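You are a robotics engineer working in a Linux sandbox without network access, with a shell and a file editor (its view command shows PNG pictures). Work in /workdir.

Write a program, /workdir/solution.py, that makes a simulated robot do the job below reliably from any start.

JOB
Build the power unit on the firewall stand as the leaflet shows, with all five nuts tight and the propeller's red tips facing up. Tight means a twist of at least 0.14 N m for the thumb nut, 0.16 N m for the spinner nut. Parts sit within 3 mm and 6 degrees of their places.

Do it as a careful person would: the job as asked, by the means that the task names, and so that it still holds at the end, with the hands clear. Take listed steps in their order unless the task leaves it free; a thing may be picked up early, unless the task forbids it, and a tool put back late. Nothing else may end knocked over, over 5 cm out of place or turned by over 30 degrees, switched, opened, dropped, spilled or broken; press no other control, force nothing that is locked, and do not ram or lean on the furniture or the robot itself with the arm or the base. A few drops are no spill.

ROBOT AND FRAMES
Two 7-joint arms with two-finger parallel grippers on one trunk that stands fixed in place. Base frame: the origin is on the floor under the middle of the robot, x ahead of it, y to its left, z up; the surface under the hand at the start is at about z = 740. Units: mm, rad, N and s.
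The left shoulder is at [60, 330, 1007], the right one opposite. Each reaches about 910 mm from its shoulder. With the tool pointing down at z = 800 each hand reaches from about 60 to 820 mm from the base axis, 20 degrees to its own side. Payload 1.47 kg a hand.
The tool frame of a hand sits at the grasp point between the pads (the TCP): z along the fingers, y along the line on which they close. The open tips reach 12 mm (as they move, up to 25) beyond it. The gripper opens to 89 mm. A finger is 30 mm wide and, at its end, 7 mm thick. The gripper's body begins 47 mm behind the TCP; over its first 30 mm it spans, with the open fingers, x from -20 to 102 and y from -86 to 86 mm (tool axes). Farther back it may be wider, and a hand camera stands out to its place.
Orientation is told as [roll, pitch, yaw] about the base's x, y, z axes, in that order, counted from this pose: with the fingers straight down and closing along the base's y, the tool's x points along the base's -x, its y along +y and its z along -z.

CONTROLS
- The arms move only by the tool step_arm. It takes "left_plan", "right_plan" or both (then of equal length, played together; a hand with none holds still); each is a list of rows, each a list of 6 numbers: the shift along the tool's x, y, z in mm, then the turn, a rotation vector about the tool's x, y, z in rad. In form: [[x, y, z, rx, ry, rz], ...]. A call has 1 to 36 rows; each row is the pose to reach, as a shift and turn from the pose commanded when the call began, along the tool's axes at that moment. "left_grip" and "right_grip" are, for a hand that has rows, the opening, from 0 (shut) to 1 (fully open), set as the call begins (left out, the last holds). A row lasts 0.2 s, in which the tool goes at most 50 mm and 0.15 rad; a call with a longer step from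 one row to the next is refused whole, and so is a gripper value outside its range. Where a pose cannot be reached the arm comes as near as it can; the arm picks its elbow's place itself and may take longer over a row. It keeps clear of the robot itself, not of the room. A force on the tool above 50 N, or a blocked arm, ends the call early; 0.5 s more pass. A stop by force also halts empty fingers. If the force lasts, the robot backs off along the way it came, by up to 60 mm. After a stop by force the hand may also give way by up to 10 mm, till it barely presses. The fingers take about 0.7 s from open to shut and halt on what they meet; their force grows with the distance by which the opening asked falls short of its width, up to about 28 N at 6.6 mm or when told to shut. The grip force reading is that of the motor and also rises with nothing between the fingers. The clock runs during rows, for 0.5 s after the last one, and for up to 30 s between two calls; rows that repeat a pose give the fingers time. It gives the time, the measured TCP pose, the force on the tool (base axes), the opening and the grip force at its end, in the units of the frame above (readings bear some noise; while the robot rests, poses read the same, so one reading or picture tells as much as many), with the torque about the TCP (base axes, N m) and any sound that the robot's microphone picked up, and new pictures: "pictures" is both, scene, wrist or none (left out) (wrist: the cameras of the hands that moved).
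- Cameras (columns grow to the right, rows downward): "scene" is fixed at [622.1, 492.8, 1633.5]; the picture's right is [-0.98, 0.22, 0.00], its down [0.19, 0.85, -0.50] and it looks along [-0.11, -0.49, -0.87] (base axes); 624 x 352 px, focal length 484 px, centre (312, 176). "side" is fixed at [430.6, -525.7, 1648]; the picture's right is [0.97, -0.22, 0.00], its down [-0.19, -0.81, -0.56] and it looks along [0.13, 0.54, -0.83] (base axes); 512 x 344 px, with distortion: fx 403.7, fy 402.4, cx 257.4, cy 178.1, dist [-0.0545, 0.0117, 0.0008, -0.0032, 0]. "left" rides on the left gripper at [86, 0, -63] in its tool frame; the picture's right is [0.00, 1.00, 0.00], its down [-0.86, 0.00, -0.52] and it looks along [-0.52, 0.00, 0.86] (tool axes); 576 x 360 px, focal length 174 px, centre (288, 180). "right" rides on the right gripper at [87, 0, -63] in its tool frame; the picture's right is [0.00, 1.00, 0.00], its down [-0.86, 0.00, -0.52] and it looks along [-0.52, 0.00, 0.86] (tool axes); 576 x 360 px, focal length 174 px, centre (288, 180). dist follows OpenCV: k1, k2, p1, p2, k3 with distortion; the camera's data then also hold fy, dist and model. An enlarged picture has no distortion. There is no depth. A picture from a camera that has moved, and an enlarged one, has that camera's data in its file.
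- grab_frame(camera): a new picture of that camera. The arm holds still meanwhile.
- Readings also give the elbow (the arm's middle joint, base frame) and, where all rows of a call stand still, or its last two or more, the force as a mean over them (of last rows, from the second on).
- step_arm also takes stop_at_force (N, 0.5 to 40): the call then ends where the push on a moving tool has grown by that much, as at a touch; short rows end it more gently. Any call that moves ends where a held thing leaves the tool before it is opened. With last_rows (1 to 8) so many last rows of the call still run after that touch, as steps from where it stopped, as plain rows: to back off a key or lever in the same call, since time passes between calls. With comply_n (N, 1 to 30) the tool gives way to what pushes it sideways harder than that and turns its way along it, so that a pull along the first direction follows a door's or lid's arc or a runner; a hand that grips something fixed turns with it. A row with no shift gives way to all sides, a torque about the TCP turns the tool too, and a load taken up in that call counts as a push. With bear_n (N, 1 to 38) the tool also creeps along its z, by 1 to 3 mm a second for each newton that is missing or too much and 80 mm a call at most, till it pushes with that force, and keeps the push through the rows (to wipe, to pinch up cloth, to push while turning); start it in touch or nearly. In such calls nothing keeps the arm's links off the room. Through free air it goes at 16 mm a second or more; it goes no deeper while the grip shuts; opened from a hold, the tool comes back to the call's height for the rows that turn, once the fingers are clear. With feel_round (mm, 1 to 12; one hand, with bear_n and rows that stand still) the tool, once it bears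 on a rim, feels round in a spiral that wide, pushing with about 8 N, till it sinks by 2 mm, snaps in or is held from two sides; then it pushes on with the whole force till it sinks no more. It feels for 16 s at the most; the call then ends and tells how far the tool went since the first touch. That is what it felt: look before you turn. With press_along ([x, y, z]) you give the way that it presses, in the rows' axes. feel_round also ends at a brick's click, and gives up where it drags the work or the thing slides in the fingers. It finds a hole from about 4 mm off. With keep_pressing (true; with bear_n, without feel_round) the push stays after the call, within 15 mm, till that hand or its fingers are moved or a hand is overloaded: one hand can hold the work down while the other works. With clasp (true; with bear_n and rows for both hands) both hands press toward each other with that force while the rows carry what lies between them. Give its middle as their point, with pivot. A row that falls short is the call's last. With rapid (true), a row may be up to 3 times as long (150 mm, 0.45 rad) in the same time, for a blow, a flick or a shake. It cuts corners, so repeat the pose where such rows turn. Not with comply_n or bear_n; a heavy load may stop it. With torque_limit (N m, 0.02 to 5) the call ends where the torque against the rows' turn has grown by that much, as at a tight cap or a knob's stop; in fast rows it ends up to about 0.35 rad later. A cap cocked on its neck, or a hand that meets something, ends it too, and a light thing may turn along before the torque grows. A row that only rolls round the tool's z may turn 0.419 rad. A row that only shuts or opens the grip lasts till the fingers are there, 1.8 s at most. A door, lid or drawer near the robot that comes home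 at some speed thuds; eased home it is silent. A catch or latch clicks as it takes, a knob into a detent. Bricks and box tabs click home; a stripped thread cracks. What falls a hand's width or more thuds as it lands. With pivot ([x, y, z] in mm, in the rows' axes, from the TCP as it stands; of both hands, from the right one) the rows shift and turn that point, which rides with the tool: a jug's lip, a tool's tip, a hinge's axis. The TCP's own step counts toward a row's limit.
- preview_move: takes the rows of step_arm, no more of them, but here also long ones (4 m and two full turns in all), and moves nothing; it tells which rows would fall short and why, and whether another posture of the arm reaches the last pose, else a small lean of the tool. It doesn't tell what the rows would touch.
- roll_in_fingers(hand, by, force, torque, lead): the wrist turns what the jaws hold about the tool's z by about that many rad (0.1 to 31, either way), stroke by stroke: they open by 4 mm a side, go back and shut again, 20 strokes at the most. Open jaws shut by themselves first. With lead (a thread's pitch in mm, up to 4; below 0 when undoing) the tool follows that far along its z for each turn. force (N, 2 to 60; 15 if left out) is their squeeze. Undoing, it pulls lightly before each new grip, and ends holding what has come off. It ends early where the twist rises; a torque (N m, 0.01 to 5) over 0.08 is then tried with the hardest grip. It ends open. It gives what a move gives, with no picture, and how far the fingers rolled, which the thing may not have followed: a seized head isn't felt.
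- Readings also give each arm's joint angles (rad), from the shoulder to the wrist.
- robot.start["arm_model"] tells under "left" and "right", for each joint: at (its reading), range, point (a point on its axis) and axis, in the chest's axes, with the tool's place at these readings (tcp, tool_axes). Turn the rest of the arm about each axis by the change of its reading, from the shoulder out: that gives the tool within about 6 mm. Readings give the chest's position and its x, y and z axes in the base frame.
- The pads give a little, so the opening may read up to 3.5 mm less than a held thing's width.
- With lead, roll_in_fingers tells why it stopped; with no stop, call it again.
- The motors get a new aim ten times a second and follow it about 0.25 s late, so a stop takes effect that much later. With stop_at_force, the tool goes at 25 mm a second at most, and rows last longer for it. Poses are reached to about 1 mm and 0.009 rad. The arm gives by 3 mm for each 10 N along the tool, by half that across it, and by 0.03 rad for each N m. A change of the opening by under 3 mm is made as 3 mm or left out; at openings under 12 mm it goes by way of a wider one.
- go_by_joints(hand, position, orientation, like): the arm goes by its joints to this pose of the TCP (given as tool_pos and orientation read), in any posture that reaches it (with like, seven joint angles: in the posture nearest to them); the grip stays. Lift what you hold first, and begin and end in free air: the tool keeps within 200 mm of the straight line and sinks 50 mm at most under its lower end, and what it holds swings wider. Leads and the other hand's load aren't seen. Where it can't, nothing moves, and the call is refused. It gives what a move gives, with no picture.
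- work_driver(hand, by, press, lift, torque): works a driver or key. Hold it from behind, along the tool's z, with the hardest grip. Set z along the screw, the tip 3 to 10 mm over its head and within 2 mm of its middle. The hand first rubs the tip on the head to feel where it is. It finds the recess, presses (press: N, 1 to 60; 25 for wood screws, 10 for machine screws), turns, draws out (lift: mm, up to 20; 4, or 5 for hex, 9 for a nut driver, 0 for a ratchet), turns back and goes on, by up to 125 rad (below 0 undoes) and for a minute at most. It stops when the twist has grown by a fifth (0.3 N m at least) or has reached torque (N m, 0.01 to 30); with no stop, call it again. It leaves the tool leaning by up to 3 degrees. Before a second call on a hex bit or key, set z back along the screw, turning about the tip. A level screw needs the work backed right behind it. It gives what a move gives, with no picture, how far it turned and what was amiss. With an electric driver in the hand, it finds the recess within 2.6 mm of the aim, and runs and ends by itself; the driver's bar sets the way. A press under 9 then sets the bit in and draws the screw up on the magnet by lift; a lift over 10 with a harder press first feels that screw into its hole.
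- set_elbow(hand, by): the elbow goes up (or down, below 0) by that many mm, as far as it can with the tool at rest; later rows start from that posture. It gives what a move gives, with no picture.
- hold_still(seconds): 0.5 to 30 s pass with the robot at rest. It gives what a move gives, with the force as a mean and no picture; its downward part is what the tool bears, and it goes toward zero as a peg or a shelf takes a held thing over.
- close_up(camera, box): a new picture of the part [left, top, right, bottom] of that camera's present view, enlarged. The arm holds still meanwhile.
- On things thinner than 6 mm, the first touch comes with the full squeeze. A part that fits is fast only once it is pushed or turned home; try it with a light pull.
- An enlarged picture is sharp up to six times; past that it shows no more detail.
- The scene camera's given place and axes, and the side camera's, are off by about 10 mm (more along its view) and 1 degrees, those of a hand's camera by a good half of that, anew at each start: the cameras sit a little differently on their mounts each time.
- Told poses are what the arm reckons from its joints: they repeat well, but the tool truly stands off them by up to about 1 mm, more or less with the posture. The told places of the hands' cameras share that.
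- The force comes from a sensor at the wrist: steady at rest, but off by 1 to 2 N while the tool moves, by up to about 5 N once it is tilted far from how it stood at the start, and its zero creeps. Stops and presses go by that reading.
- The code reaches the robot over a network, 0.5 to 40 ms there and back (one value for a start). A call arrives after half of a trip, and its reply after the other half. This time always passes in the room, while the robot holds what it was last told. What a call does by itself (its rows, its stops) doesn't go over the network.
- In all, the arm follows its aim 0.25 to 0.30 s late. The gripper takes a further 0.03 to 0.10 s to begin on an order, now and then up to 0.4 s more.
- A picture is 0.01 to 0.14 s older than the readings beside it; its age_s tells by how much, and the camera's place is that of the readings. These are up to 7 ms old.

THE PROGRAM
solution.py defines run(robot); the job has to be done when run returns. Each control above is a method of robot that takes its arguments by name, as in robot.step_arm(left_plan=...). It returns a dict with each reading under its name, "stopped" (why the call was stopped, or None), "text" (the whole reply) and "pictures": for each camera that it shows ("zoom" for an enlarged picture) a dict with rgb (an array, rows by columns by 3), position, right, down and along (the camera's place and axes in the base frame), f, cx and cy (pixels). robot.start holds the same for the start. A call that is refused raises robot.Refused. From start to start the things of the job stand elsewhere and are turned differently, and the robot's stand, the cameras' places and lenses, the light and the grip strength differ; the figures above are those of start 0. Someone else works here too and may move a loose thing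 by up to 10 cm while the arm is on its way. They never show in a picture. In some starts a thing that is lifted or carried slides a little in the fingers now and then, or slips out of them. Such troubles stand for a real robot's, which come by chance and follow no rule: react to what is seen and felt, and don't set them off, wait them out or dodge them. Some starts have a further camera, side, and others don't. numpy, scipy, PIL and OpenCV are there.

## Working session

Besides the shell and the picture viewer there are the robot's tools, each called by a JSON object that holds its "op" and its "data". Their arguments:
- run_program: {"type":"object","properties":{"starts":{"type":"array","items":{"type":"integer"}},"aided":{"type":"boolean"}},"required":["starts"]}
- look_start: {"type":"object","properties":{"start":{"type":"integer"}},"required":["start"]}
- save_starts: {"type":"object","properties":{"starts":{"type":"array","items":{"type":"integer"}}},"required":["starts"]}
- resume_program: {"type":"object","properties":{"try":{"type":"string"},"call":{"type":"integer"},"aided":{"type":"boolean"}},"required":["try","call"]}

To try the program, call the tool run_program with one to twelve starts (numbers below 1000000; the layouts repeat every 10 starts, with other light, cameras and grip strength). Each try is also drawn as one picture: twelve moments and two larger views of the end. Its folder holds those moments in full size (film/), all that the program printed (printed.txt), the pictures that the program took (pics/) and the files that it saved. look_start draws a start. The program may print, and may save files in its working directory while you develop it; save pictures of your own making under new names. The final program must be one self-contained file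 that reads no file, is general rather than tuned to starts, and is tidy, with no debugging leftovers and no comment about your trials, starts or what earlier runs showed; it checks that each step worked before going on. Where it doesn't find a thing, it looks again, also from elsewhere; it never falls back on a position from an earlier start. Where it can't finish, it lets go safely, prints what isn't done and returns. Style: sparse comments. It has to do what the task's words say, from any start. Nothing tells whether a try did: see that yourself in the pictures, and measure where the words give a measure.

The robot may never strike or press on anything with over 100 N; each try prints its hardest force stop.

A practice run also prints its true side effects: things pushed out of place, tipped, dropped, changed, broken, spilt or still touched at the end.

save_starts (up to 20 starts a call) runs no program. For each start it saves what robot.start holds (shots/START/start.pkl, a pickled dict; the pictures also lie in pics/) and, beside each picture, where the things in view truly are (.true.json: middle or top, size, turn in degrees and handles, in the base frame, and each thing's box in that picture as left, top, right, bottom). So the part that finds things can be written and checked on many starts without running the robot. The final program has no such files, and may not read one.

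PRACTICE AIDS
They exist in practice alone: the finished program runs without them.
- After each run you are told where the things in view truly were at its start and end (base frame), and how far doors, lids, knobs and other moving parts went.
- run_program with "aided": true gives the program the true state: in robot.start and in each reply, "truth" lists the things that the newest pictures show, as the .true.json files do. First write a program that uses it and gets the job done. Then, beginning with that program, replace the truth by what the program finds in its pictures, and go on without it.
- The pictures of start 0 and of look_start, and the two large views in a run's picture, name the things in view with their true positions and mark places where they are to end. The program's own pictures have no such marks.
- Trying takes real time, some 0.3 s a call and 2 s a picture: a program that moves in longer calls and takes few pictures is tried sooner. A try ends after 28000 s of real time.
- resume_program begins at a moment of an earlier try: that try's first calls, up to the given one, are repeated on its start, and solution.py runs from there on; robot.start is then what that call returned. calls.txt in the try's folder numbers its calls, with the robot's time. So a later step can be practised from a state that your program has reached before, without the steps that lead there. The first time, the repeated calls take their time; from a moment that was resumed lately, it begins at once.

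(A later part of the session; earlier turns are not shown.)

```bash
cd /workdir/dev; cat p2_hand.py p3_stand.py
```

```text
# ---------------------------------------------------------------- the hands

FULL_OPEN = 89.0


def tip_depth(opening):
    """How far the fingertips stand out beyond the TCP."""
    return np.sqrt(55.0 ** 2 - (opening / 2 - 9.0) ** 2) - 30.0


class Arm:
    """The kinematics of one arm."""

    def __init__(self, start, name):
        model, chest = start["arm_model"][name], np.array(start["chest position"])
        self.side = 1 if name == "left" else -1
        self.home, self.limits = np.array(model["at"]), np.array(model["range"]).T
        self.pivots, self.ways = np.array(model["point"]) + chest, unit(np.array(model["axis"]))
        self.tool = np.array(model["tcp"]) + chest, np.array(model["tool_axes"]).T
        self.shoulder = self.pivots[0]

    def frames(self, joints):
        """The TCP, the tool's axes, and a point on each joint's axis with its direction."""
        axes, origin, pivots, ways = np.eye(3), np.zeros(3), [], []
        for pivot, way, turn in zip(self.pivots, self.ways, rot(self.ways * (joints - self.home)[:, None])):
            pivots.append(axes @ pivot + origin)
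            ways.append(axes @ way)
            axes = axes @ turn
            origin = pivots[-1] - axes @ pivot
        return axes @ self.tool[0] + origin, axes @ self.tool[1], np.array(pivots), np.array(ways)

    def outward(self, point):
        """The yaw at which the camera is on the far side of point and the wrist's roll is centred."""
        return bearing(point - self.shoulder) + self.side * np.pi

    def solve(self, pose, joints=None):
        """The joints for a pose, nearest to those given or else with the elbow up; None if out of reach."""
        goal, free = tool_axes(*pose[3:]), np.ones(7)
        if np.linalg.norm(pose[:3] - 246.7 * goal[:, 2] - self.shoulder) > 722:
            return None
        if joints is None:
            free[2] = 0.0
            turn = wrap(pose[3] - self.outward(pose[:3]))
            joints = np.array([-self.side * bearing(pose[:3] - self.shoulder), 0.1, 0, 1.7, 0, 1.2, self.side * turn])
        for _ in range(20):
            tcp, axes, pivots, ways = self.frames(joints)
            error = np.r_[(pose[:3] - tcp) / 300, rotvec(goal @ axes.T)]
            if np.abs(error).max() < 1e-3:
                return joints
            slopes = np.vstack([np.cross(ways, tcp - pivots).T / 300, ways.T]) * free
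            step = slopes.T @ np.linalg.solve(slopes @ slopes.T + 1e-4 * np.eye(6), error)
            joints = np.clip(joints + step * min(1.0, 0.35 / np.abs(step).max()), *self.limits)
        return None

    def slack(self, joints, wrist):
        """How far the arm is from being stretched or at a joint's end, roughly in mm."""
        ends = min((joints - self.limits[0]).min(), (self.limits[1] - joints).min())
        return min(646.0 - np.linalg.norm(wrist - self.shoulder), 150 * (ends - 0.05))


class Hand(Arm):
    """An arm with its gripper and camera. A pose is x, y, z, yaw and lean."""

    def __init__(self, robot, name):
        super().__init__(robot.start, name)
        self.robot, self.name = robot, name
        self.mount, self.stand = np.zeros(6), None
        self.read(robot.start)
        self.lens = View(robot.start["pictures"][name], self.mount)
        self.lens_place = self.axes.T @ (self.lens.told_eye - self.tcp)
        self.lens_axes = self.axes.T @ self.lens.told_axes

    def read(self, reply):
        self.reply = reply
        self.tcp = np.array(self.reading("tool_pos"), float)
        self.axes = Rotation.from_euler("xyz", self.reading("orientation")).as_matrix() @ STRAIGHT_DOWN
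        self.pose = np.r_[self.tcp, bearing(self.axes[:, 1]) - np.pi / 2, np.arctan2(self.axes[2, 0], -self.axes[2, 2])]
        self.joints = np.array(self.reading("joint angles"))
        self.opening = self.reading("opening")
        self.force = np.array(self.reply.get(self.name + "_mean force", self.reading("force")), float)
        self.torque = np.array(self.reading("ft_torque"), float)
        self.stopped = reply["stopped"]

    def reading(self, what):
        return self.reply[f"{self.name}_{what}"]

    def play(self, poses, opening=None, **options):
        options[self.name + "_plan"] = [
            [float(x) for x in np.r_[self.axes.T @ (p[:3] - self.tcp), rotvec(self.axes.T @ tool_axes(*p[3:]))]]
            for p in poses]
        if opening is not None:
            options[self.name + "_grip"] = float(np.clip(opening / FULL_OPEN, 0, 1))
        self.read(self.robot.step_arm(**options))

    def move(self, goal, opening=None, pace=42.0, rest=0, **options):
        """Goes along a straight line, with yaw and lean changing evenly."""
        way = goal - self.pose
        way[3] = wrap(way[3])
        count = int(np.ceil(max(np.linalg.norm(way[:3]) / pace, np.linalg.norm(way[3:]) / 0.135, 1)))
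        poses = [self.pose + way * (i + 1) / count for i in range(count)]
        self.play(poses + poses[-1:] * rest, opening, **options)

    def shift(self, by, opening=None, **options):
        self.move(self.pose + np.r_[by, 0, 0], opening, **options)

    def grip(self, opening):
        self.play([self.pose], opening)

    def swing(self, goal, joints):
        angles = Rotation.from_matrix(tool_axes(*goal[3:]) @ STRAIGHT_DOWN).as_euler("xyz")
        self.read(self.robot.go_by_joints(hand=self.name, position=goal[:3].tolist(),
                                          orientation=angles.tolist(), like=joints.tolist()))

    def look(self, point=None, width=None):
        """A picture from the hand's camera, enlarged so that its height spans width around point."""
        if point is None:
            return View(self.robot.grab_frame(camera=self.name)["pictures"][self.name], self.mount)
        lens = self.lens
        lens.told_eye = self.tcp + self.axes @ self.lens_place
        lens.told_axes = self.axes @ self.lens_axes
        lens.remount(self.mount)
        half = lens.size / 2 / np.clip(lens.size[1] / (width * lens.scale(point)), 1.02, 6.0)
        middle = np.clip(lens.project(point), half, lens.size - half)
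        box = [float(x) for x in np.r_[middle - half, middle + half]]
        return View(self.robot.close_up(camera=self.name, box=box)["pictures"]["zoom"], self.mount)

    def panorama(self):
        """The view ahead of the fingers, put together from four enlarged pictures."""
        width, height = self.lens.size / 3
        tiles = [[self.robot.close_up(camera=self.name, box=[x * width, y * height, (x + 1) * width, (y + 1) * height])
                  ["pictures"]["zoom"] for x in (0.5, 1.5)] for y in (0, 1)]
        rgb = np.vstack([np.hstack([tile["rgb"] for tile in row]) for row in tiles])
        return View(dict(tiles[0][0], rgb=rgb), self.mount)


# ---------------------------------------------------------------- seeing the stand

BRIGHTER = np.array([0.7, 0.7, 0.1])


def tint(colours):
    """Log ratios red to green and blue to green."""
    logs = np.log(colours + 6.0)
    return logs[..., 0] - logs[..., 1], logs[..., 2] - logs[..., 1]


def disc(radius, half):
    ticks = np.arange(-half, half + 1)
    return np.clip(radius + 0.5 - np.hypot(ticks[:, None], ticks), 0, 1).astype(np.float32)


def spread_over(image, kernel):
    return cv2.filter2D(image.astype(np.float32), -1, kernel / kernel.sum(), borderType=cv2.BORDER_CONSTANT)


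def stand_outline(pose, view, bare=True):
    """The firewall's two rims and, while it is bare, its brackets. pose: x, y, lift, yaw."""
    axes = rot_z(pose[3])
    eye = (view.eye - pose[:3]) @ axes
    lip = arc(LIP_Z * UP, 81.0, 120)
    lip[:, 2] -= 6.0 * (lip[:, :2] @ eye[:2] > 81.0 ** 2)
    parts = [lip, arc(WALL_Z * UP, 72.0, 90)]
    corners = np.array([[17.5, 12], [17.5, 31.5], [-17.5, 31.5], [-17.5, 12], [-14.5, 12],
                        [-14.5, 28.5], [14.5, 28.5], [14.5, 12], [17.5, 12]])
    for sign in (1, -1) * bare:
        for a, b in zip(sign * corners[:-1], sign * corners[1:]):
            facing = (b[1] - a[1]) * (eye[0] - a[0]) > (b[0] - a[0]) * (eye[1] - a[1])
            z = WALL_Z + (0.0 if facing else 5.0)
            parts.append(flipped(line([*a, z], [*b, z], int(apart(a, b) / 2))))
    return placed(np.vstack(parts), pose[:3], axes)


def spot_stand(view, near, within):
    """The pose of the bare stand, from the pale disc and its dark brackets, or None."""
    colours, points, seen = view.plan(at_height(near, LIP_Z + 3), within + 100, 2.0)
    red, blue = tint(colours)
    pale = seen & (red > 0.03) & (blue < -0.17) & (blue > -0.75) & (red < -0.75 * blue)
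    score = spread_over(pale, disc(40, 48)) - 0.6 * spread_over(pale, disc(48, 48) - disc(42, 48))
    if score.max() < 0.5:
        return None
    centre = points[np.unravel_index(np.argmax(score), score.shape)]
    best = None
    for yaw in np.radians(np.arange(-90, 90, 3)):
        body = np.vstack([line([x * 16, y * 13, 0], [x * 16, y * 30, 0], 5) for x in (1, -1) for y in (1, -1)]
                         + [line([-16, y * 30, 0], [16, y * 30, 0], 9) for y in (1, -1)])[:, :3] @ rot_z(yaw).T
        shifts = level_grid(9, 1.5)
        shade = view.colours(at_height(centre, WALL_Z + 3) + shifts[:, None] + body).mean(axis=(1, 2))
        if best is None or shade.min() < best[0]:
            best = shade.min(), np.r_[centre[:2] + shifts[np.argmin(shade), :2], 0.0, yaw]
    reach = 2.0 * view.scale(centre)
    pose, share = fit_outline([view], stand_outline, best[1], [5, 5, 8, 0.05],
                              (max(reach, 3), 3, 2.5, 2, 2), BRIGHTER)
    return pose if share > 0.45 else None


def calibrate(views, poses):
    """The camera's mount and the stand's pose that explain several pictures at once."""
    outlines = [stand_outline(pose, view) for view, pose in zip(views, poses)]
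    pixels = [view.project(outline[::9, :3]) for view, outline in zip(views, outlines)]
    spread = np.array([6, 6, 6, 0.012, 0.012, 0.012, 30, 30, 0.2, 0.1])

    def model(x, view):
        view.remount(x[:6])
        return stand_outline(x[6:], view)

    def misfit(x):
        return np.concatenate([(v.project(model(x, v)[::9, :3]) - p).ravel() for v, p in zip(views, pixels)])

    x = np.r_[np.zeros(6), np.median(poses, axis=0) * [1, 1, 0, 1]]
    for _ in range(3):
        miss = misfit(x)
        slopes = np.column_stack([(misfit(x + 0.01 * spread * e) - miss) / 0.01 for e in np.eye(10)])
        x = x - spread * np.linalg.solve(slopes.T @ slopes + 25 * np.eye(10), slopes.T @ miss)
    x[8] = 0.0
    x, share = fit_outline(views, model, x, spread * np.r_[np.ones(8), 0.01, 1], (4, 3, 2, 2), BRIGHTER)
    return x[:6], x[6:], share
```

```bash
cd /workdir/dev; cat p4_world.py p5_see.py
```

```text
# ---------------------------------------------------------------- keeping clear

class Solid:
    """An upright cylinder or tube (one size) or box (two half sizes) from z = low to high."""

    def __init__(self, centre, size, low, high, yaw=0.0, bore=-np.inf):
        self.centre, self.size, self.yaw = np.array(centre[:2], float), np.atleast_1d(size), yaw
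        self.low, self.high, self.bore = low, high, bore
        self.radius = np.linalg.norm(self.size)

    def distance(self, points):
        flat = points[:, :2] - self.centre
        if len(self.size) == 1:
            out = np.hypot(flat[:, 0], flat[:, 1])
            side = np.maximum(out - self.radius, self.bore - out)
        else:
            over = np.abs(flat @ rot_z(self.yaw)[:2, :2]) - self.size
            side = np.hypot(*np.maximum(over, 0).T) + np.minimum(over.max(axis=1), 0)
        level = np.maximum(self.low - points[:, 2], points[:, 2] - self.high)
        return np.hypot(np.maximum(side, 0), np.maximum(level, 0)) + np.minimum(np.maximum(side, level), 0)

    def points(self):
        if len(self.size) == 1:
            flat = arc(np.zeros(3), self.radius, int(self.radius / 2) + 6)[:, :3]
        else:
            flat = shell([0, 0, 0], [0, 0, 0.1], self.size, self.size, 12) @ rot_z(self.yaw).T
        return np.vstack([flat + [*self.centre, z] for z in (self.low, (self.low + self.high) / 2, self.high)])


def shell(start, end, near, far, step):
    """Points on a tapering bar from start to end; near and far are its half sizes at the two ends."""
    start, end = np.array(start, float), np.array(end, float)
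    way = unit(end - start)
    first = unit(np.cross([0, 1, 0], way)) if abs(way[0]) > 0.1 else np.array([1.0, 0, 0])
    second = np.cross(way, first)
    count = int(np.linalg.norm(end - start) / step) + 2
    points = []
    for i, t in enumerate(np.linspace(0, 1, count)):
        a, b = (1 - t) * np.array(near) + t * np.array(far)
        u, v = np.meshgrid(np.linspace(-a, a, int(2 * a / step) + 2), np.linspace(-b, b, int(2 * b / step) + 2))
        keep = (np.abs(u) == a) | (np.abs(v) == b) | (i in (0, count - 1))
        points.append(start + t * (end - start) + u[keep, None] * first + v[keep, None] * second)
    return np.vstack(points)


HAND_BODY = np.vstack([
    shell([0, 0, -47], [0, 0, -85], (21, 50), (27, 50), 7),
    shell([0, 0, -85], [0, 0, -185], (27, 50), (37, 42), 16),
    shell([0, 0, -185], [0, 0, -290], (42, 42), (48, 48), 24),
    shell([-44, 0, -78], [-44, 0, -120], (12, 17), (12, 17), 12),
    shell([86, 0, -60], [99, 0, -86], (20, 20), (20, 20), 10),
    shell([86, 0, -84], [37, 0, -125], (7, 7), (7, 7), 14)])
FINGER_SHAPES = {}


def hand_shape(opening):
    """Points on the hand in its tool frame."""
    opening = 2 * int(round(opening / 2))
    if opening not in FINGER_SHAPES:
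        y, tip = opening / 2, tip_depth(opening)
        elbow = [0, 44 + 0.38 * opening, -40 - 0.0033 * opening ** 2]
        finger = np.vstack([
            shell([0, y + 3.7, tip], [0, y + 3.7, tip - 40], (15.3, 3.7), (15.3, 3.7), 4),
            shell([0, y + 10.5, tip - 7], [0, y + 10.5, tip - 48], (12, 3.5), (14, 3.5), 5),
            shell([0, y + 7, tip - 48], [0, 20, -50], (14, 7), (14, 7), 7),
            shell([0, y + 9, tip - 46], elbow, (7, 7), (7, 8), 5),
            shell(elbow, [0, 40, -85], (7, 8), (7, 8), 6)])
        FINGER_SHAPES[opening] = np.vstack([finger, finger * [1, -1, 1], HAND_BODY])
    return FINGER_SHAPES[opening]


def clearance(points, solids, easel):
    """The least distance of points from the solids and the easel, up to 30 mm."""
    local = (points - easel[:3]) @ rot_z(easel[3])
    board = np.maximum((136 - local[:, 0]) * 0.915 + np.maximum(local[:, 2] - 815, 0) * 0.4,
                       np.abs(local[:, 1]) - 222)
    least = min(30.0, board.min())
    low, high = points.min(axis=0), points.max(axis=0)
    for solid in solids:
        margin = solid.radius + least
        if solid.high + least > low[2] and np.all((solid.centre > low[:2] - margin) & (solid.centre < high[:2] + margin)):
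            least = min(least, solid.distance(points[points[:, 2] < solid.high + least]).min())
    return least


# ---------------------------------------------------------------- the parts

SIZES = {  # radius, radius of the hole, height
    "controller": (13.5, 0.0, 15.0), "standoff": (7.0, 3.0, 25.0), "motor": (25.0, 0.0, 93.0),
    "nut": (9.8, 2.5, 12.0), "cowl": (77.0, 54.5, 88.0), "driver": (13.8, 4.25, 10.0),
    "propeller": (12.0, 4.25, 12.0), "washer": (13.0, 4.25, 4.0), "spinner": (13.3, 4.0, 37.0),
    "board": (45.0, 0.0, 8.0)}
PROFILES = {
    "spinner": [(13.3, 0), (13.3, 13), (12.9, 18), (11.6, 24), (9.1, 30), (6.0, 34), (1.5, 37)],
    "cowl": [(76.7, 0), (76.7, 52), (76.0, 62), (73.5, 72), (67.0, 81), (57.5, 88)],
    "motor": [(25.0, 11), (25.0, 41)]}


def convex_body(kind):
    """Points whose hull is the part's main body."""
    if kind == "controller":
        return np.array([[x * (13 - i), y * (27 - j), 5.9 + z * (5.9 - k)]
                         for x, y, z in itertools.product((1, -1), repeat=3) for i, j, k in 1 - np.eye(3)])
    radius, _, height = SIZES[kind]
    return np.vstack([arc(z * UP, r, 48)[:, :3] for r, z in PROFILES.get(kind, [(radius, 0), (radius, height)])])


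BODIES = {kind: convex_body(kind) for kind in SIZES}
MOTOR_ARM = np.vstack([line([32, -9.3, 0], [60, -9.3, 0], 12), arc(np.array([60.0, 0, 0]), 9.3, 14, 0, np.pi / 2),
                       line([60, 9.3, 0], [32, 9.3, 0], 12), flipped(arc(np.array([60.0, 0, 0]), 3.0, 14))])


def rectangle(left, right, near, far, z, count):
    corners = np.array([[left, near, z], [right, near, z], [right, far, z], [left, far, z]], float)
    return np.vstack([line(a, b, count) for a, b in zip(corners, np.roll(corners, -1, axis=0))])


class Part:
    """foot is the middle of its underside; the third of its axes points to its top."""

    def __init__(self, kind, foot, yaw=0.0, tilt=0.0):
        self.kind, self.foot, self.axes = kind, np.array(foot, float), rot_z(yaw) @ rot_y(tilt)
        self.radius, self.hole, self.height = SIZES[kind]

    @property
    def yaw(self):
        return bearing(self.axes[:, 1]) - np.pi / 2

    @property
    def tilt(self):
        return np.arccos(np.clip(self.axes[2, 2], -1, 1))

    @property
    def lying(self):
        return self.tilt > 0.8

    @property
    def middle(self):
        return self.foot + self.axes[:, 2] * self.height / 2

    def points(self):
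        return BODIES[self.kind] @ self.axes.T + self.foot

    def solids(self):
        at, z, yaw = self.foot, self.foot[2], self.yaw
        if self.lying:
            heights = self.points()[:, 2]
            return [Solid(self.middle, (self.height / 2, self.radius), heights.min(), heights.max(), yaw)]
        if self.kind == "controller":
            return [Solid(at, (13.5, 27.5), z, z + 15, yaw)]
        if self.kind == "motor":
            return [Solid(at, r, z, z + h) for r, h in ((25, 43), (19, 48), (12.5, 53), (4, 93))] + [
                Solid(at, (69, 9), z, z + 3, yaw + a) for a in (np.pi / 4, -np.pi / 4)]
        if self.kind == "cowl":
            return [Solid(at, r, z, z + h, bore=b) for r, b, h in ((78, 68, 70), (72, 60, 80), (64, 54, 88))]
        if self.kind == "propeller":
            return [Solid(at, 12, z, z + 12), Solid(at, (25, 8.5), z, z + 12, yaw)] + [
                Solid(at + way * 82 * heading(yaw), (58, 13), z - 2, z + 14, yaw) for way in (1, -1)]
        if self.kind == "board":
            return [Solid(at, (45, 118), z, z + 8, yaw), Solid(at + self.axes @ [-24, -96, 0], (17, 7), z, z + 16, yaw)
                    ] + [Solid(at + self.axes @ [24, y, 0], 2.5, z, z + 18) for y in (-46, 2, 50, 98)]
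        return [Solid(at, self.radius, z, z + self.height)]

    def silhouette(self, view, count):
        pixels = view.project(self.points())
        order = cv2.convexHull(pixels.astype(np.float32), returnPoints=False, clockwise=True)[:, 0]
        order = np.r_[order, order[0]]
        ends = np.r_[0, np.cumsum(np.linalg.norm(np.diff(pixels[order], axis=0), axis=1))]
        place = np.interp((np.arange(count) + 0.5) / count * ends[-1], ends, np.arange(len(ends)))
        first, second = (BODIES[self.kind][order[place.astype(int) + k]] for k in (0, 1))
        return np.hstack([first + (place % 1)[:, None] * (second - first), unit(second - first)])

    def outline(self, view):
        """The edges that show in a picture, in the part's own frame."""
        eye = (view.eye - self.foot) @ self.axes
        if self.kind == "motor":
            arms = np.vstack([placed(MOTOR_ARM, 0, rot_z((k + 0.5) * np.pi / 2)) for k in range(4)])
            arms[:, 2] = 3.0 * (np.sum(np.cross(arms[:, 3:], UP) * (eye - arms[:, :3]), axis=1) < 0)
            return np.vstack([arms, self.silhouette(view, 50)])
        edges = [self.silhouette(view, 40 if self.kind in ("standoff", "propeller") else 80)]
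        if self.kind == "controller":
            edges.append(rectangle(-10, 10, 1, 25, 11.8, 10))
        elif eye[2] < 0 or (eye[2] > self.height and self.kind != "spinner"):
            face = self.height * UP * (eye[2] > 0)
            rings = np.vstack([flipped(arc(face, self.hole, 80 if self.kind == "cowl" else 36))]
                              + [arc(face, self.radius, 50)] * (self.kind != "cowl"))
            edges.append(rings if eye[2] > 0 else flipped(rings))
        return np.vstack(edges)

    def fit(self, view, within, spread, frame=np.eye(3)):
        """Moves the part to where a picture shows it, and gives the share of its outline that was found.

        spread: how far it may be off along and about the axes of frame.
        """
        scale = view.scale(self.middle)
        step = max(within / 14, 1.0 / scale)
        shifts = level_grid(within, step)
        scores = edge_scores(view, placed(self.outline(view), self.foot, self.axes), shifts, max(1.5, step * scale))
        self.foot = self.foot + shifts[np.argmax(scores)]
        middle, axes, x = self.middle, self.axes, np.zeros(6)

        def pose(x):
            turned = rot(frame @ x[3:]) @ axes
            return middle + frame @ x[:3] - turned[:, 2] * self.height / 2, turned

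        for reaches in ((max(5, 1.5 * step * scale), 4), (4, 3, 2.5)):
            outline = self.outline(view)
            x, share = fit_outline([view], lambda x, _: placed(outline, *pose(x)), x, spread, reaches)
            self.foot, self.axes = pose(x)
        note("fit", view, kind=self.kind, foot=self.foot, axes=self.axes, share=share, pts=placed(outline, self.foot, self.axes))  #DBG
        return share
```

```bash
cd /workdir/dev; cat p6_job.py p7_grip.py
```

```text
# ---------------------------------------------------------------- planning

DOME = np.array([np.cos(e) * heading(a) - np.sin(e) * UP for e in (0, 0.6, 1.2) for a in np.arange(10) * 0.628])


class Cell:
    """The hands and what stands around them."""

    def __init__(self, robot):
        self.robot = robot
        self.hands = [Hand(robot, "right"), Hand(robot, "left")]
        self.stand = None
        self.parts = []
        self.built = []

    # ------------------------------------------------------------ room

    def on_stand(self, x, y, z):
        return at_height(self.stand[:3] + rot_z(self.stand[3]) @ [x, y, 0], z)

    def stud(self, index, z):
        return self.on_stand(*STUD_CIRCLE * heading(np.pi / 4 + index * np.pi / 2)[:2], z)

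    def solids(self, but=()):
        centre = self.stand[:2]
        fixed = [Solid(centre, (3000, 3000), 0, TABLE), Solid(centre, (85, 85), 0, PLATE_Z, self.stand[3]),
                 Solid(centre, 81, LIP_Z - 6, LIP_Z), Solid(centre, 72, 0, WALL_Z)]
        fixed += [Solid(self.stud(i, 0), 2.5, 0, STUD_Z) for i in range(4) if i not in but]
        fixed += [Solid(self.on_stand(0, y, 0), (17.5, 9.75), 0, WALL_Z + 5, self.stand[3]) for y in (21.75, -21.75)]
        return fixed + [s for part in self.parts + self.built if part not in but for s in part.solids()]

    def room(self, hand, joints, shape, solids):
        """Slack and clearance of a posture; shape: points of the hand and its load in the tool frame."""
        tcp, axes, pivots, _ = hand.frames(joints)
        arm = np.vstack([pivots[4] + t * (pivots[3] - pivots[4]) + 65 * DOME for t in (0, 0.2, 0.4, 0.6)])
        return hand.slack(joints, pivots[4]), min(
            clearance(shape @ axes.T + tcp, solids, self.stand), clearance(arm, solids, self.stand))

    def margin(self, hand, poses, shape, solids, joints=None):
        """The least slack and clearance along poses."""
        least = np.array([99.0, 99.0])
        for pose in poses:
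            before, joints = joints, hand.solve(pose, joints)
            if joints is None or (before is not None and np.abs(joints - before).max() > 0.7):
                return -np.ones(2)
            least = np.minimum(least, self.room(hand, joints, shape, solids))
            if least.min() < 0:
                break
        return least

    def travel(self, hand, goal, opening=None, load=None):
        """Takes the hand to a pose: straight up, over by its joints and straight down, as low as is clear."""
        start, solids = hand.pose, self.solids()
        shape = hand_shape(hand.opening if opening is None else max(opening, hand.opening))
        shape = shape if load is None else np.vstack([shape, load])

        def exits(pose, joints):
            """Poses in a clear straight line from pose, each with its joints."""
            if joints is None:
                return []
            inward = heading(bearing(hand.shoulder - pose[:3]))
            least = min(self.room(hand, joints, shape, solids)[1], 12) - 2
            found = [(pose, joints)]
            for way in (UP, UP + 0.4 * inward, UP + 1.2 * inward):
                last = joints
                for length in range(15, 250, 15):
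                    out = pose + np.r_[length * way, 0, 0]
                    last = hand.solve(out, last)
                    if last is None or out[2] > 1060 or self.room(hand, last, shape, solids)[1] < least:
                        break
                    if length % 45 == 0:
                        found.append((out, last))
            return found

        def is_clear(first, last):
            count = int(np.abs(last - first).max() / 0.05) + 2
            order = np.linspace(0, 1, count)[np.argsort(np.arange(count) % 5)]
            return all(self.room(hand, first + t * (last - first), shape, solids)[1] > 20 for t in order)

        pairs = itertools.product(exits(start, hand.joints), exits(goal, hand.solve(goal)))
        for (first, joints), (last, like) in sorted(pairs, key=lambda p: p[0][0][2] + p[1][0][2] + apart(
                p[0][0], start) + apart(p[1][0], goal)):
            if is_clear(joints, like):
                break
        else:
            print("travel: none", start, goal)  #DBG
            raise Failed("no clear way for the arm")
        if first is not start:
            hand.move(first)
        hand.swing(last, like)
        if not hand.stopped:
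            hand.move(goal, opening, rest=1)
        if hand.stopped or np.linalg.norm(hand.tcp - goal[:3]) > 5:
            print("travel: short", hand.reply["text"], goal)  #DBG
            raise Failed("the arm was held up on its way")

    def park(self, hand):
        place = hand.shoulder + [330, 60 * hand.side, 20]
        if np.linalg.norm(hand.tcp - place) > 10:
            self.travel(hand, np.r_[place, hand.outward(place), 0])

    def use(self, hand):
        """Clears the other hand away, and takes the stand's place as this one has seen it."""
        self.park(self.hands[hand is self.hands[0]])
        if hand.stand is not None:
            self.stand = hand.stand

    # ------------------------------------------------------------ looking

    def vantage(self, hand, point, height, turn=0.0, lean=0.3):
        """A pose whose camera looks down on point, or comes as near to that as the arm can."""
        solids = self.solids()
        inward = heading(bearing(hand.shoulder - point))
        for back in range(0, 320, 15):
            eye = point + height * UP + back * inward
            yaw = hand.outward(eye) + turn
            for tilt in (lean, lean / 2, 0):
                pose = np.r_[eye - tool_axes(yaw, tilt) @ hand.lens_place, yaw, tilt]
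                slack, clear = self.margin(hand, [pose], hand_shape(FULL_OPEN), solids)
                if slack > 10 and clear > 20:
                    return pose
        raise Failed("no place to look from")

    def learn_camera(self, hand):
        self.use(hand)
        views, poses = [], []
        for turn, lean, height in ((2.1, 0.0, 220), (1.1, 0.1, 200), (0.0, 0.1, 290), (0.0, 0.6, 190),
                                   (-1.1, 0.1, 200), (-2.1, 0.0, 220)):
            centre = self.on_stand(0, 0, WALL_Z)
            self.travel(hand, self.vantage(hand, centre, height, -turn * hand.side, lean), FULL_OPEN)
            view = hand.look(centre, 200)
            pose = spot_stand(view, centre, 40)
            note("calib", view, pose=pose)  #DBG
            if pose is not None:
                views.append(view)
                poses.append(pose)
        hand.mount, self.stand, share = calibrate(views, poses)
        hand.stand = self.stand
        print("calib", hand.name, len(views), hand.mount[:3], np.degrees(hand.mount[3:]), self.stand, share)  #DBG


# ---------------------------------------------------------------- taking and placing

LEANS = (0.0, 0.2, 0.35, 0.5, 0.7, 0.9)
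ALL_YAWS = np.radians(np.arange(0, 360, 10))
RISES = {"controller": 6.5, "standoff": 10.0, "motor": 26.0, "nut": 2.5, "driver": 2.0, "propeller": 1.0,
         "washer": -2.0, "spinner": 2.5}
COWL_WIDTH = 87.0


class Grip:
    """A part between the fingers of a hand at pose: its foot and axes in the tool frame."""

    def __init__(self, hand, part, pose, width):
        self.hand, self.part, self.start, self.width = hand, part, pose, width
        inside = part.kind == "cowl"
        self.firm, self.loose = (FULL_OPEN, width - 24) if inside else (0.0, width + 14)
        self.way = UP
        self.record(pose)

    def record(self, pose):
        axes = tool_axes(*pose[3:])
        self.foot, self.axes = axes.T @ (self.part.foot - pose[:3]), axes.T @ self.part.axes

    def follow(self):
        """Puts the part where the hand now has it."""
        self.part.foot, self.part.axes = self.hand.tcp + self.hand.axes @ self.foot, self.hand.axes @ self.axes

    def upright_lean(self):
        return np.arctan2(self.axes[0, 2], -self.axes[2, 2])

    def turn(self, lean):
        """The part's yaw less the hand's."""
        return bearing(tool_axes(0, lean) @ self.axes[:, 1]) - np.pi / 2

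    def pose(self, foot, yaw, lean):
        return np.r_[foot - tool_axes(yaw, lean) @ self.foot, yaw, lean]

    def load(self):
        self.follow()
        points = np.vstack([solid.points() for solid in self.part.solids()])
        return (points - self.hand.tcp) @ self.hand.axes


def pinch(hand, part, yaw, lean, width, anchor, low, along):
    """The grip whose fingertips pass over anchor, along mm off their middle, and come down to z = low."""
    axes = tool_axes(yaw, lean)
    z = low + 15 * abs(np.sin(lean)) + along * np.sin(lean)
    tcp = at_height(anchor, z) - axes @ [along, 0, tip_depth(width)]
    return Grip(hand, part, np.r_[tcp, yaw, lean], width)


def upright_grips(hand, part, lean):
    if part.kind == "cowl":
        for yaw in ALL_YAWS:
            tcp = part.foot + 87 * UP - tool_axes(yaw, lean)[:, 2] * (tip_depth(COWL_WIDTH) - 19)
            yield Grip(hand, part, np.r_[tcp, yaw, lean], COWL_WIDTH)
        return
    oriented = part.kind in ("controller", "propeller")
    width = 54.0 if part.kind == "controller" else 2 * part.radius
    along = -np.clip(30 * lean, -9, 9) * (part.kind not in ("controller", "motor", "propeller"))
    for yaw in part.yaw + np.array([0, np.pi]) if oriented else ALL_YAWS:
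        yield pinch(hand, part, yaw, lean, width, part.foot, part.foot[2] + RISES[part.kind], along)


def lifted(pose, by):
    return pose + np.r_[by, 0, 0]


class Handler(Cell):
    def ease(self, hand, pose, back, opening, solids):
        """How comfortably the hand gets from back mm away to a pose; None if it does not."""
        shape = hand_shape(opening)
        count = int(np.linalg.norm(back) / 30) + 2
        poses = [lifted(pose, t * back + 4 * UP) for t in np.linspace(1, 0, count)]
        slack, clear = self.margin(hand, poses, shape, solids)
        if slack < 4 or clear < 1.5 or self.margin(hand, [pose], shape, solids)[1] < 0.5:
            return None
        return min(slack, 30) / 6 + min(clear, 9) - 1.5 * abs(wrap(pose[3] - hand.outward(pose[:3]))) - 3 * abs(pose[4])

    def ease_of_taking(self, grip, solids):
        """Also settles from where the hand comes: from above or, failing that, along its fingers."""
        top = grip.part.points()[:, 2].max() if grip.part.lying else grip.part.foot[2] + grip.part.height
        tips = (hand_shape(grip.loose) @ tool_axes(*grip.start[3:])[2]).min() + grip.start[2]
        for cost, way in enumerate((UP, -tool_axes(*grip.start[3:])[:, 2])):
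            grip.way = way * (top + 20 - tips) / way[2]
            score = self.ease(grip.hand, grip.start, grip.way, grip.loose, solids)
            if score is not None:
                return score - cost
        return None

    def plan(self, part, seat, above, but=(), period=None, leans=LEANS, hands=None):
        """The best grip that takes an upright part to seat, with the hand's yaw there.

        period: the part must end with the stand's yaw, plus half a turn, plus any multiple of it.
        """
        around, over = self.solids([part]), self.solids([part, *but])
        best = (-np.inf, None, None)
        for hand, lean in itertools.product(hands or self.hands, leans):
            eases = {}
            for grip in upright_grips(hand, part, lean):
                yaws = ALL_YAWS if period is None else (
                    self.stand[3] + np.pi - grip.turn(lean) + np.arange(0, 6.28, period))
                keys = [round(wrap(yaw) / 0.05) for yaw in yaws]
                for key, yaw in zip(keys, yaws):
                    if key not in eases:
                        eases[key] = self.ease(hand, grip.pose(seat, yaw, lean), above * UP, grip.loose, over)
                places = [(eases[key], yaw) for key, yaw in zip(keys, yaws) if eases[key] is not None]
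                if places and max(places)[0] + 14 - 3 * abs(lean) > best[0]:
                    score = self.ease_of_taking(grip, around)
                    if score is not None and score + max(places)[0] > best[0]:
                        best = score + max(places)[0], grip, max(places)[1]
        return best

    def take(self, grip):
        hand, part = grip.hand, grip.part
        self.use(hand)
        self.travel(hand, lifted(grip.start, grip.way), grip.loose)
        before, yaw = part.foot, part.yaw
        turns = 0.15 if part.lying or part.kind in ("controller", "motor", "propeller") else 1e-4
        share = part.fit(hand.look(part.middle, FRAMES.get(part.kind, 55)), 6, [3, 3, 0.3, 1e-4, 1e-4, turns])
        say("seen", part.kind, part.foot - before, np.degrees(wrap(part.yaw - yaw)), share)  #DBG
        part.foot[2] = before[2]
        aligned = part.lying or part.kind in ("controller", "propeller")
        pose = grip.pose(part.foot, grip.start[3] + aligned * wrap(part.yaw - yaw), grip.start[4])
        hand.move(lifted(pose, 8 * unit(grip.way)))
        hand.move(pose, stop_at_force=8)
        say("down", hand.tcp - pose[:3], hand.stopped, hand.force)  #DBG
        hand.grip(grip.firm)
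        say("shut", hand.opening, hand.reading("grip_force"), hand.force)  #DBG
        grip.record(hand.pose)
        grip.foot[1] -= (grip.foot + grip.axes[:, 2] * part.height / 2)[1]
        self.parts.remove(part)
        hand.shift(22 * UP if grip.way[2] == np.linalg.norm(grip.way) else 6 * UP + grip.way, pace=11)
        say("up", hand.opening, hand.force, hand.stopped)  #DBG

    def inspect(self, grip):
        """Measures how the part sits in the fingers."""
        hand, part = grip.hand, grip.part
        grip.follow()
        before = grip.foot
        spread = [2, 1.5, 1.5, 0.004, 0.04, 0.03 if part.kind in ("controller", "motor", "propeller") else 1e-4]
        share = part.fit(hand.look(part.middle, FRAMES.get(part.kind, 45)), 4, spread, rot_z(hand.pose[3]))
        grip.record(hand.pose)
        say("held", part.kind, grip.foot - before, np.degrees(part.tilt), share)  #DBG

    def foot_height(self, grip):
        return (grip.hand.tcp + grip.hand.axes @ grip.foot)[2]

    def hover(self, grip, seat, entry, yaw, period=None):
        hand = grip.hand
        self.travel(hand, grip.pose(at_height(seat, entry + 13), yaw, grip.upright_lean()), load=grip.load())
        self.inspect(grip)
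        lean = grip.upright_lean()
        if period is not None:
            yaw += wrap(self.stand[3] + np.pi - grip.turn(lean) - yaw, period)
        pose = grip.pose(at_height(seat, entry + 2.5), yaw, lean)
        hand.move(pose, rest=1)
        if apart(hand.tcp, pose) > 0.35:
            hand.move(pose, rest=1)
        say("hover", hand.tcp - pose[:3], hand.force)  #DBG

    def lower(self, grip, seat, entry):
        hand = grip.hand
        p0, f0 = hand.tcp, hand.force  #DBG
        hand.shift(-8 * UP, pace=2, stop_at_force=10)
        say("  in", hand.tcp - p0, hand.force - f0, hand.stopped)  #DBG
        if self.foot_height(grip) > max(entry - 3, seat[2] + 1.5):
            hand.play([hand.pose] * 3, bear_n=8, feel_round=3, press_along=(hand.axes.T @ -UP).tolist())
            say("  feel", hand.tcp - p0, hand.force - f0, hand.stopped, [l for l in hand.reply["text"].split("\n") if ":" not in l[:22]])  #DBG
        if self.foot_height(grip) > seat[2] + 1:
            hand.shift((seat[2] - self.foot_height(grip)) * UP, stop_at_force=8)
        say("  end", hand.tcp - p0, hand.force - f0, hand.stopped, self.foot_height(grip) - seat[2])  #DBG

    def let_go(self, grip, seat):
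        grip.follow()
        grip.hand.grip(grip.loose)
        part = Part(grip.part.kind, seat, grip.part.yaw)
        self.built.append(part)
        return part


FRAMES = {"controller": 80, "motor": 170, "cowl": 190, "propeller": 60, "spinner": 65}
```

```bash
cd /workdir/dev; cat x2.py x3.py dbg.py off.py shown.py build.py
```

```text
def tr(kind, near=None):
    T = SPY.truth; T = T['things'] if isinstance(T, dict) else T
    T = [t for t in T if kind in t['name']]
    if near is not None and T: T = [min(T, key=lambda t: apart(t['centre'], near))]
    return [(t['centre'], t['yaw'], t['tilt']) for t in T]

def put(job, kind, seat, entry, but=(), period=None, leans=LEANS, hands=None, release=True):
    cands = sorted((p for p in job.parts if p.kind == kind and not p.lying), key=lambda p: apart(p.foot, seat) + 3 * max(0, p.foot[0] - 750))
    for part in cands:
        for att in range(3):
            score, g, yaw = job.plan(part, seat, entry + 13 - seat[2], but, period, leans, hands)
            if g is None: break
            say('plan', kind, g.hand.name, g.start, yaw, score)
            job.take(g)
            if abs(g.hand.opening - g.width) < 5: break
            job.parts.append(part); part.foot[2] = g.start[2] + (tool_axes(*g.start[3:]) @ g.foot)[2]
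        if g is not None: break
    else:
        say('NO PLAN', kind); return None
    seat = seat + np.r_[job.stand[:2] - STAND0[:2], 0]
    job.hover(g, seat, entry, yaw, period)
    job.lower(g, seat, entry)
    if release:
        job.let_go(g, seat); g.hand.shift(15 * UP)
        note('after', g.hand.look(seat, 2.5 * FRAMES.get(kind, 30))); say('true', tr({'nut': 'thumb'}.get(kind, kind), seat), seat)
    return g

def axis_torque(hand, point):
    return hand.torque[2] + np.cross(hand.tcp - point, hand.force)[2] / 1000

def stroke_range(job, hand, part, lean, solids):
    ok = []
    yaws = hand.outward(part.foot) + np.radians(np.arange(-165, 166, 5))
    for yaw in yaws:
        g = pinch(hand, part, yaw, lean, 2 * part.radius, part.foot, part.foot[2] + 3, -np.clip(30 * lean, -9, 9))
        m = job.margin(hand, [g.start], hand_shape(g.width + 8), solids)
        ok.append(m[0] > 4 and m[1] > 1.5)
    best = (0, 0, 0); a = None
    for i, o in enumerate(ok + [False]):
        if o and a is None: a = i
        if not o and a is not None: best = max(best, (yaws[i - 1] - yaws[a], yaws[i - 1], yaws[a])); a = None
    return best

def turned(pose, point, angle):
    return np.r_[point + rot_z(angle) @ (pose[:3] - point), pose[3] + angle, pose[4]]

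def strokes(job, hand, part, lean, hi, span, n, name):
    g = pinch(hand, part, hi, lean, 2 * part.radius, part.foot, part.foot[2] + 3, -np.clip(30 * lean, -9, 9))
    k = int(span / 0.14) + 1; total = 0; over = 0
    for i in range(n):
        hand.play([turned(g.start, part.foot, wrap(hand.pose[3] - hi) * (1 - (j / max(1, int(abs(wrap(hand.pose[3] - hi)) / 0.14) + 1)))) for j in range(int(abs(wrap(hand.pose[3] - hi)) / 0.14) + 2)], g.width + 8)
        f0, t0, y0 = hand.force, axis_torque(hand, part.foot), hand.pose[3]
        hand.play([turned(hand.pose, part.foot, -span * j / k) for j in list(range(k + 1)) + [k, k]], 0, torque_limit=0.6 if over else 0.3)
        total += wrap(y0 - hand.pose[3]); tq = axis_torque(hand, part.foot) - t0
        say('  st', i, round(np.degrees(total)), 'F', hand.force - f0, 'T', tq, hand.opening, tr(name, part.foot), (hand.stopped or '')[20:90], [l for l in hand.reply['text'].split('\n') if 'sound' in l or 'hear' in l or 'crack' in l])
        over += bool(hand.stopped) or tq > 0.2
        if over >= 3: break
    hand.grip(g.width + 8)

def nut(job, i, n):
    seat = job.stud(i, NUT_Z); proto = Part('nut', seat)
    solids = job.solids([i])
    opts = sorted([(stroke_range(job, h, proto, l, solids), l, k) for k, h in enumerate(job.hands) for l in LEANS], key=lambda o: -o[0][0] + 0.8 * o[1])
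    say('ranges', [(round(np.degrees(o[0][0])), o[1], o[2]) for o in opts[:6]])
    (span, hi, lo), lean, k = opts[0]; hand = job.hands[k]; span = min(span, 3.0)
    part = min((p for p in job.parts if p.kind == 'nut' and not p.lying), key=lambda p: apart(p.foot, seat) + 3 * max(0, p.foot[0] - 750))
    score, g, yaw = job.plan(part, seat, 24, [i], None, [lean], [hand])
    job.take(g); seat = job.stud(i, NUT_Z); proto.foot = seat
    job.hover(g, seat, STUD_Z, hi)
    p0, f0 = hand.tcp, hand.force
    hand.shift(-8 * UP, pace=1, stop_at_force=3); say('  touch', hand.tcp - p0, hand.force - f0, hand.stopped, job.foot_height(g), tr('thumb', seat))
    k = int(span / 0.14) + 1
    hand.play([turned(hand.pose, seat, -span * j / k) for j in list(range(k + 1)) + [k, k]], torque_limit=0.3)
    say('  turned', hand.force - f0, axis_torque(hand, seat), hand.stopped, job.foot_height(g), tr('thumb', seat))
    hand.grip(g.width + 8); note('nut', hand.look(seat + 17 * UP, 50)); say('  free', tr('thumb', seat))
    hand.move(turned(pinch(hand, proto, hi, lean, g.width, seat, seat[2] + 3, -np.clip(30 * lean, -9, 9)).start, seat, -span))
    strokes(job, hand, proto, lean, hi, span, n, 'thumb')
    note('nut', hand.look(seat + 17 * UP, 50)); job.built.append(proto); hand.shift(25 * UP)

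def main(robot):
    global STAND0
    job = Handler(robot)
    job.parts = true_parts(robot.start['truth']['things'] if isinstance(robot.start['truth'], dict) else robot.start['truth'])
    ps = [spot_stand(View(robot.start['pictures'][c], np.zeros(6)), [680, -50], 250) for c in ('right', 'scene')]
    job.stand = [p for p in ps if p is not None][0] * [1, 1, 0, 0]
    for h in job.hands[::-1]: job.learn_camera(h)
    _pk.dump([(h.mount, h.stand) for h in job.hands], open('state.pkl', 'wb'))
    def P(kind, f, *a, **k):
        global STAND0
        STAND0 = job.stand
        try: return put(job, kind, f(), *a, **k)
        except Failed as e: say('FAILED', kind, e)
    mode = 'A' if job.stand[1] > -25 else 'B'
    P('controller', lambda: job.on_stand(0, 0, WALL_Z), WALL_Z + 5, period=2 * np.pi)
    for i in (0, 3, 1, 2): P('standoff', lambda: job.stud(i, WALL_Z), STUD_Z, [i])
    P('motor', lambda: job.on_stand(0, 0, MOTOR_Z), STUD_Z, period=np.pi / 2)
    if mode == 'A':
        nut(job, 1, 40); nut(job, 3, 12)
    else:
        P('cowl', lambda: job.on_stand(0, 0, LIP_Z), SHAFT_Z)
        P('driver', lambda: job.on_stand(0, 0, DRIVER_Z), SHAFT_Z)
        P('propeller', lambda: job.on_stand(0, 0, PROP_Z), SHAFT_Z, period=np.pi)
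        P('washer', lambda: job.on_stand(0, 0, WASHER_Z), SHAFT_Z)
    for h in job.hands: job.park(h)
def main(robot):
    job = Handler(robot)
    ps = [spot_stand(View(robot.start['pictures'][c], np.zeros(6)), [680, -50], 250) for c in ('right', 'scene', 'left')]
    say(ps)
    job.stand = [p for p in ps if p is not None][0] * [1, 1, 0, 0]
    T = []
    for h in job.hands[::-1]:
        job.learn_camera(h)
        for x, y in ((20, 190), (-240, 160)):
            eye = job.on_stand(x, y * h.side, TABLE + 300)
            job.travel(h, np.r_[eye - tool_axes(np.pi, 0.3) @ h.lens_place, np.pi, 0.3], FULL_OPEN)
            v = h.panorama(); note('pano', v, stand=job.stand, hand=h.name, pose=h.pose)
            note('wide', h.look(), stand=job.stand); t = SPY.truth; T += t['things'] if isinstance(t, dict) else t
            t = SPY.truth
            done = []
            for t in (t['things'] if isinstance(t, dict) else t):
                c = np.array(t['centre']); d = (c - eye)
                if max(t['size']) < 60 and abs(d[0]) < 150 and abs(d[1]) < 190 and not any(apart(c, e) < 3 for e in done):
                    done.append(c); note('zoom', h.look(c, 70), truth=t, stand=job.stand)
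    _pk.dump(T, open('truth.pkl', 'wb'))
import pickle as _pk, time as _tm, traceback as _tb
np.set_printoptions(precision=2, suppress=True, linewidth=170)
NOTES = []
_T0 = _tm.time()
class Spy:
    def __init__(s, robot):
        s.r = robot; s.start = robot.start; s.Refused = robot.Refused; s.n = 0; s.t = robot.start.get('time_s', 0); s.truth = None; s.calls = []
        global SPY; SPY = s
    def __getattr__(s, name):
        def call(**k):
            r = getattr(s.r, name)(**k); s.n += 1; s.t = r.get('time_s', s.t)
            if r.get('truth'): s.truth = r['truth']
            s.calls.append((name, {a: (b if not a.endswith('plan') else (len(b), np.round(b[-1], 3))) for a, b in k.items()}, {a: b for a, b in r.items() if a not in ('pictures', 'truth')}))
            return r
        return call
def note(tag, view, **k):
    NOTES.append(dict(tag=tag, n=SPY.n, png=cv2.imencode('.png', view.rgb)[1], f=view.f, cx=view.centre[0] + .5, cy=view.centre[1] + .5, position=view.told_eye,
                      right=view.told_axes[:, 0], down=view.told_axes[:, 1], along=view.told_axes[:, 2],
                      mount=np.r_[view.told_axes.T @ (view.eye - view.told_eye), rotvec(view.told_axes.T @ view.axes)], **k))
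def say(*a):
    print(f'[{SPY.n} {SPY.t:.0f}s]', *[np.round(x, 3) if isinstance(x, float) else x for x in a])
def flush():
    _pk.dump(NOTES, open('notes.pkl', 'wb')); _pk.dump(SPY.calls, open('calls.pkl', 'wb')); say('real', _tm.time() - _T0)
def true_parts(things):
    K = {'speed controller': 'controller', 'standoff': 'standoff', 'outrunner motor': 'motor', 'round cowl': 'cowl', 'propeller driver': 'driver', 'wooden propeller': 'propeller',
         'propeller washer': 'washer', 'thumb nut': 'nut', 'spinner nut': 'spinner', 'peg board': 'board'}
    out = []
    for t in things:
        k = K.get(t['name'])
        if k is None or any(p.kind == k and apart(p.middle, t['centre']) < 3 for p in out): continue
        lying = t['tilt'] > 45
        yaw = np.radians(t['yaw'] + {'propeller': 90, 'board': 90, 'controller': -90}.get(k, 0))
        p = Part(k, at_height(t['centre'], t['foot_top_z'][0]), yaw, np.radians(t['tilt']) * lying); out.append(p)
        if lying: p.foot = np.array(t['centre']) - p.axes[:, 2] * p.height / 2
    return out
import sys,pickle,glob,json,os; sys.path[:0]=['/workdir','/workdir/dev']
from mont import mont
for f in sorted(glob.glob('/workdir/dev/p[0-9]_*.py')): exec(compile(open(f).read(),f,'exec'))
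np.set_printoptions(precision=2,suppress=True,linewidth=170)
def load(p): return {d['tag']:d for d in pickle.load(open(p,'rb'))}
def draw(v,P,k=1,col=(0,0,255),im=None,r=12):
    if im is None: im=cv2.resize(v.rgb[...,::-1],None,fx=k,fy=k,interpolation=2)
    for u in v.project(np.asarray(P)[...,:3].reshape(-1,3)):
        if np.all(abs(u)<2000): cv2.circle(im,tuple(np.round(((u+.5)*k-.5)*16).astype(int)),r,col,-1,cv2.LINE_AA,4)
    return im
def truth(s):
    th={}
    for f in glob.glob(f'/workdir/shots/{s%10}/pics/*.true.json'):
        for t in json.load(open(f))['things']: th[(t['name'],tuple(t['centre']))]=t
    return list(th.values())
def note(*a,**k): pass
def say(*a): print(*a)
def notes(run):
    N=pickle.load(open(f'/workdir/runs/{run}/notes.pkl','rb'))
    for d in N: d['rgb']=cv2.imdecode(d['png'],1); d['v']=View(d,d['mount'])
    return N
def lab(im,t):
    im=np.ascontiguousarray(im); cv2.putText(im,t,(3,14),0,.5,(0,255,255)); return im
from off import *
run,tags,cols,k=sys.argv[1],sys.argv[2].split(','),int(sys.argv[3]),float(sys.argv[4])
lo,hi=(int(sys.argv[5]),int(sys.argv[6])) if len(sys.argv)>5 else (0,99999)
ims=[]
for d in notes(run):
    if (d['tag'] in tags or tags==['all']) and lo<=d['n']<=hi:
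        im=draw(d['v'],d['pts'] if d.get('pts') is not None else np.zeros((0,3)),1)
        ims.append(lab(cv2.resize(im,None,fx=k,fy=k,interpolation=cv2.INTER_AREA),f"{d['n']} {d['tag']} {d.get('kind','')} {d.get('share',0):.2f}"))
mont(ims,'/tmp/m.png',cols); print(len(ims))
import sys,glob,re
src=''.join(open(f).read() for f in sorted(glob.glob('/workdir/dev/p[0-9]_*.py')))
if sys.argv[1]=='final':
    src='\n'.join(l for l in src.split('\n') if '#DBG' not in l)
else:
    src+='\n\n'+open('/workdir/dev/dbg.py').read()+'\n\n'+open(sys.argv[1]).read()
    src+='''

def run(robot):
    robot = Spy(robot)
    try: main(robot)
    except Exception: print(_tb.format_exc())
    flush()
'''
compile(src,'solution','exec')
open('/workdir/solution.py','w').write(src); print(len(src.split('\n')),'lines')
```

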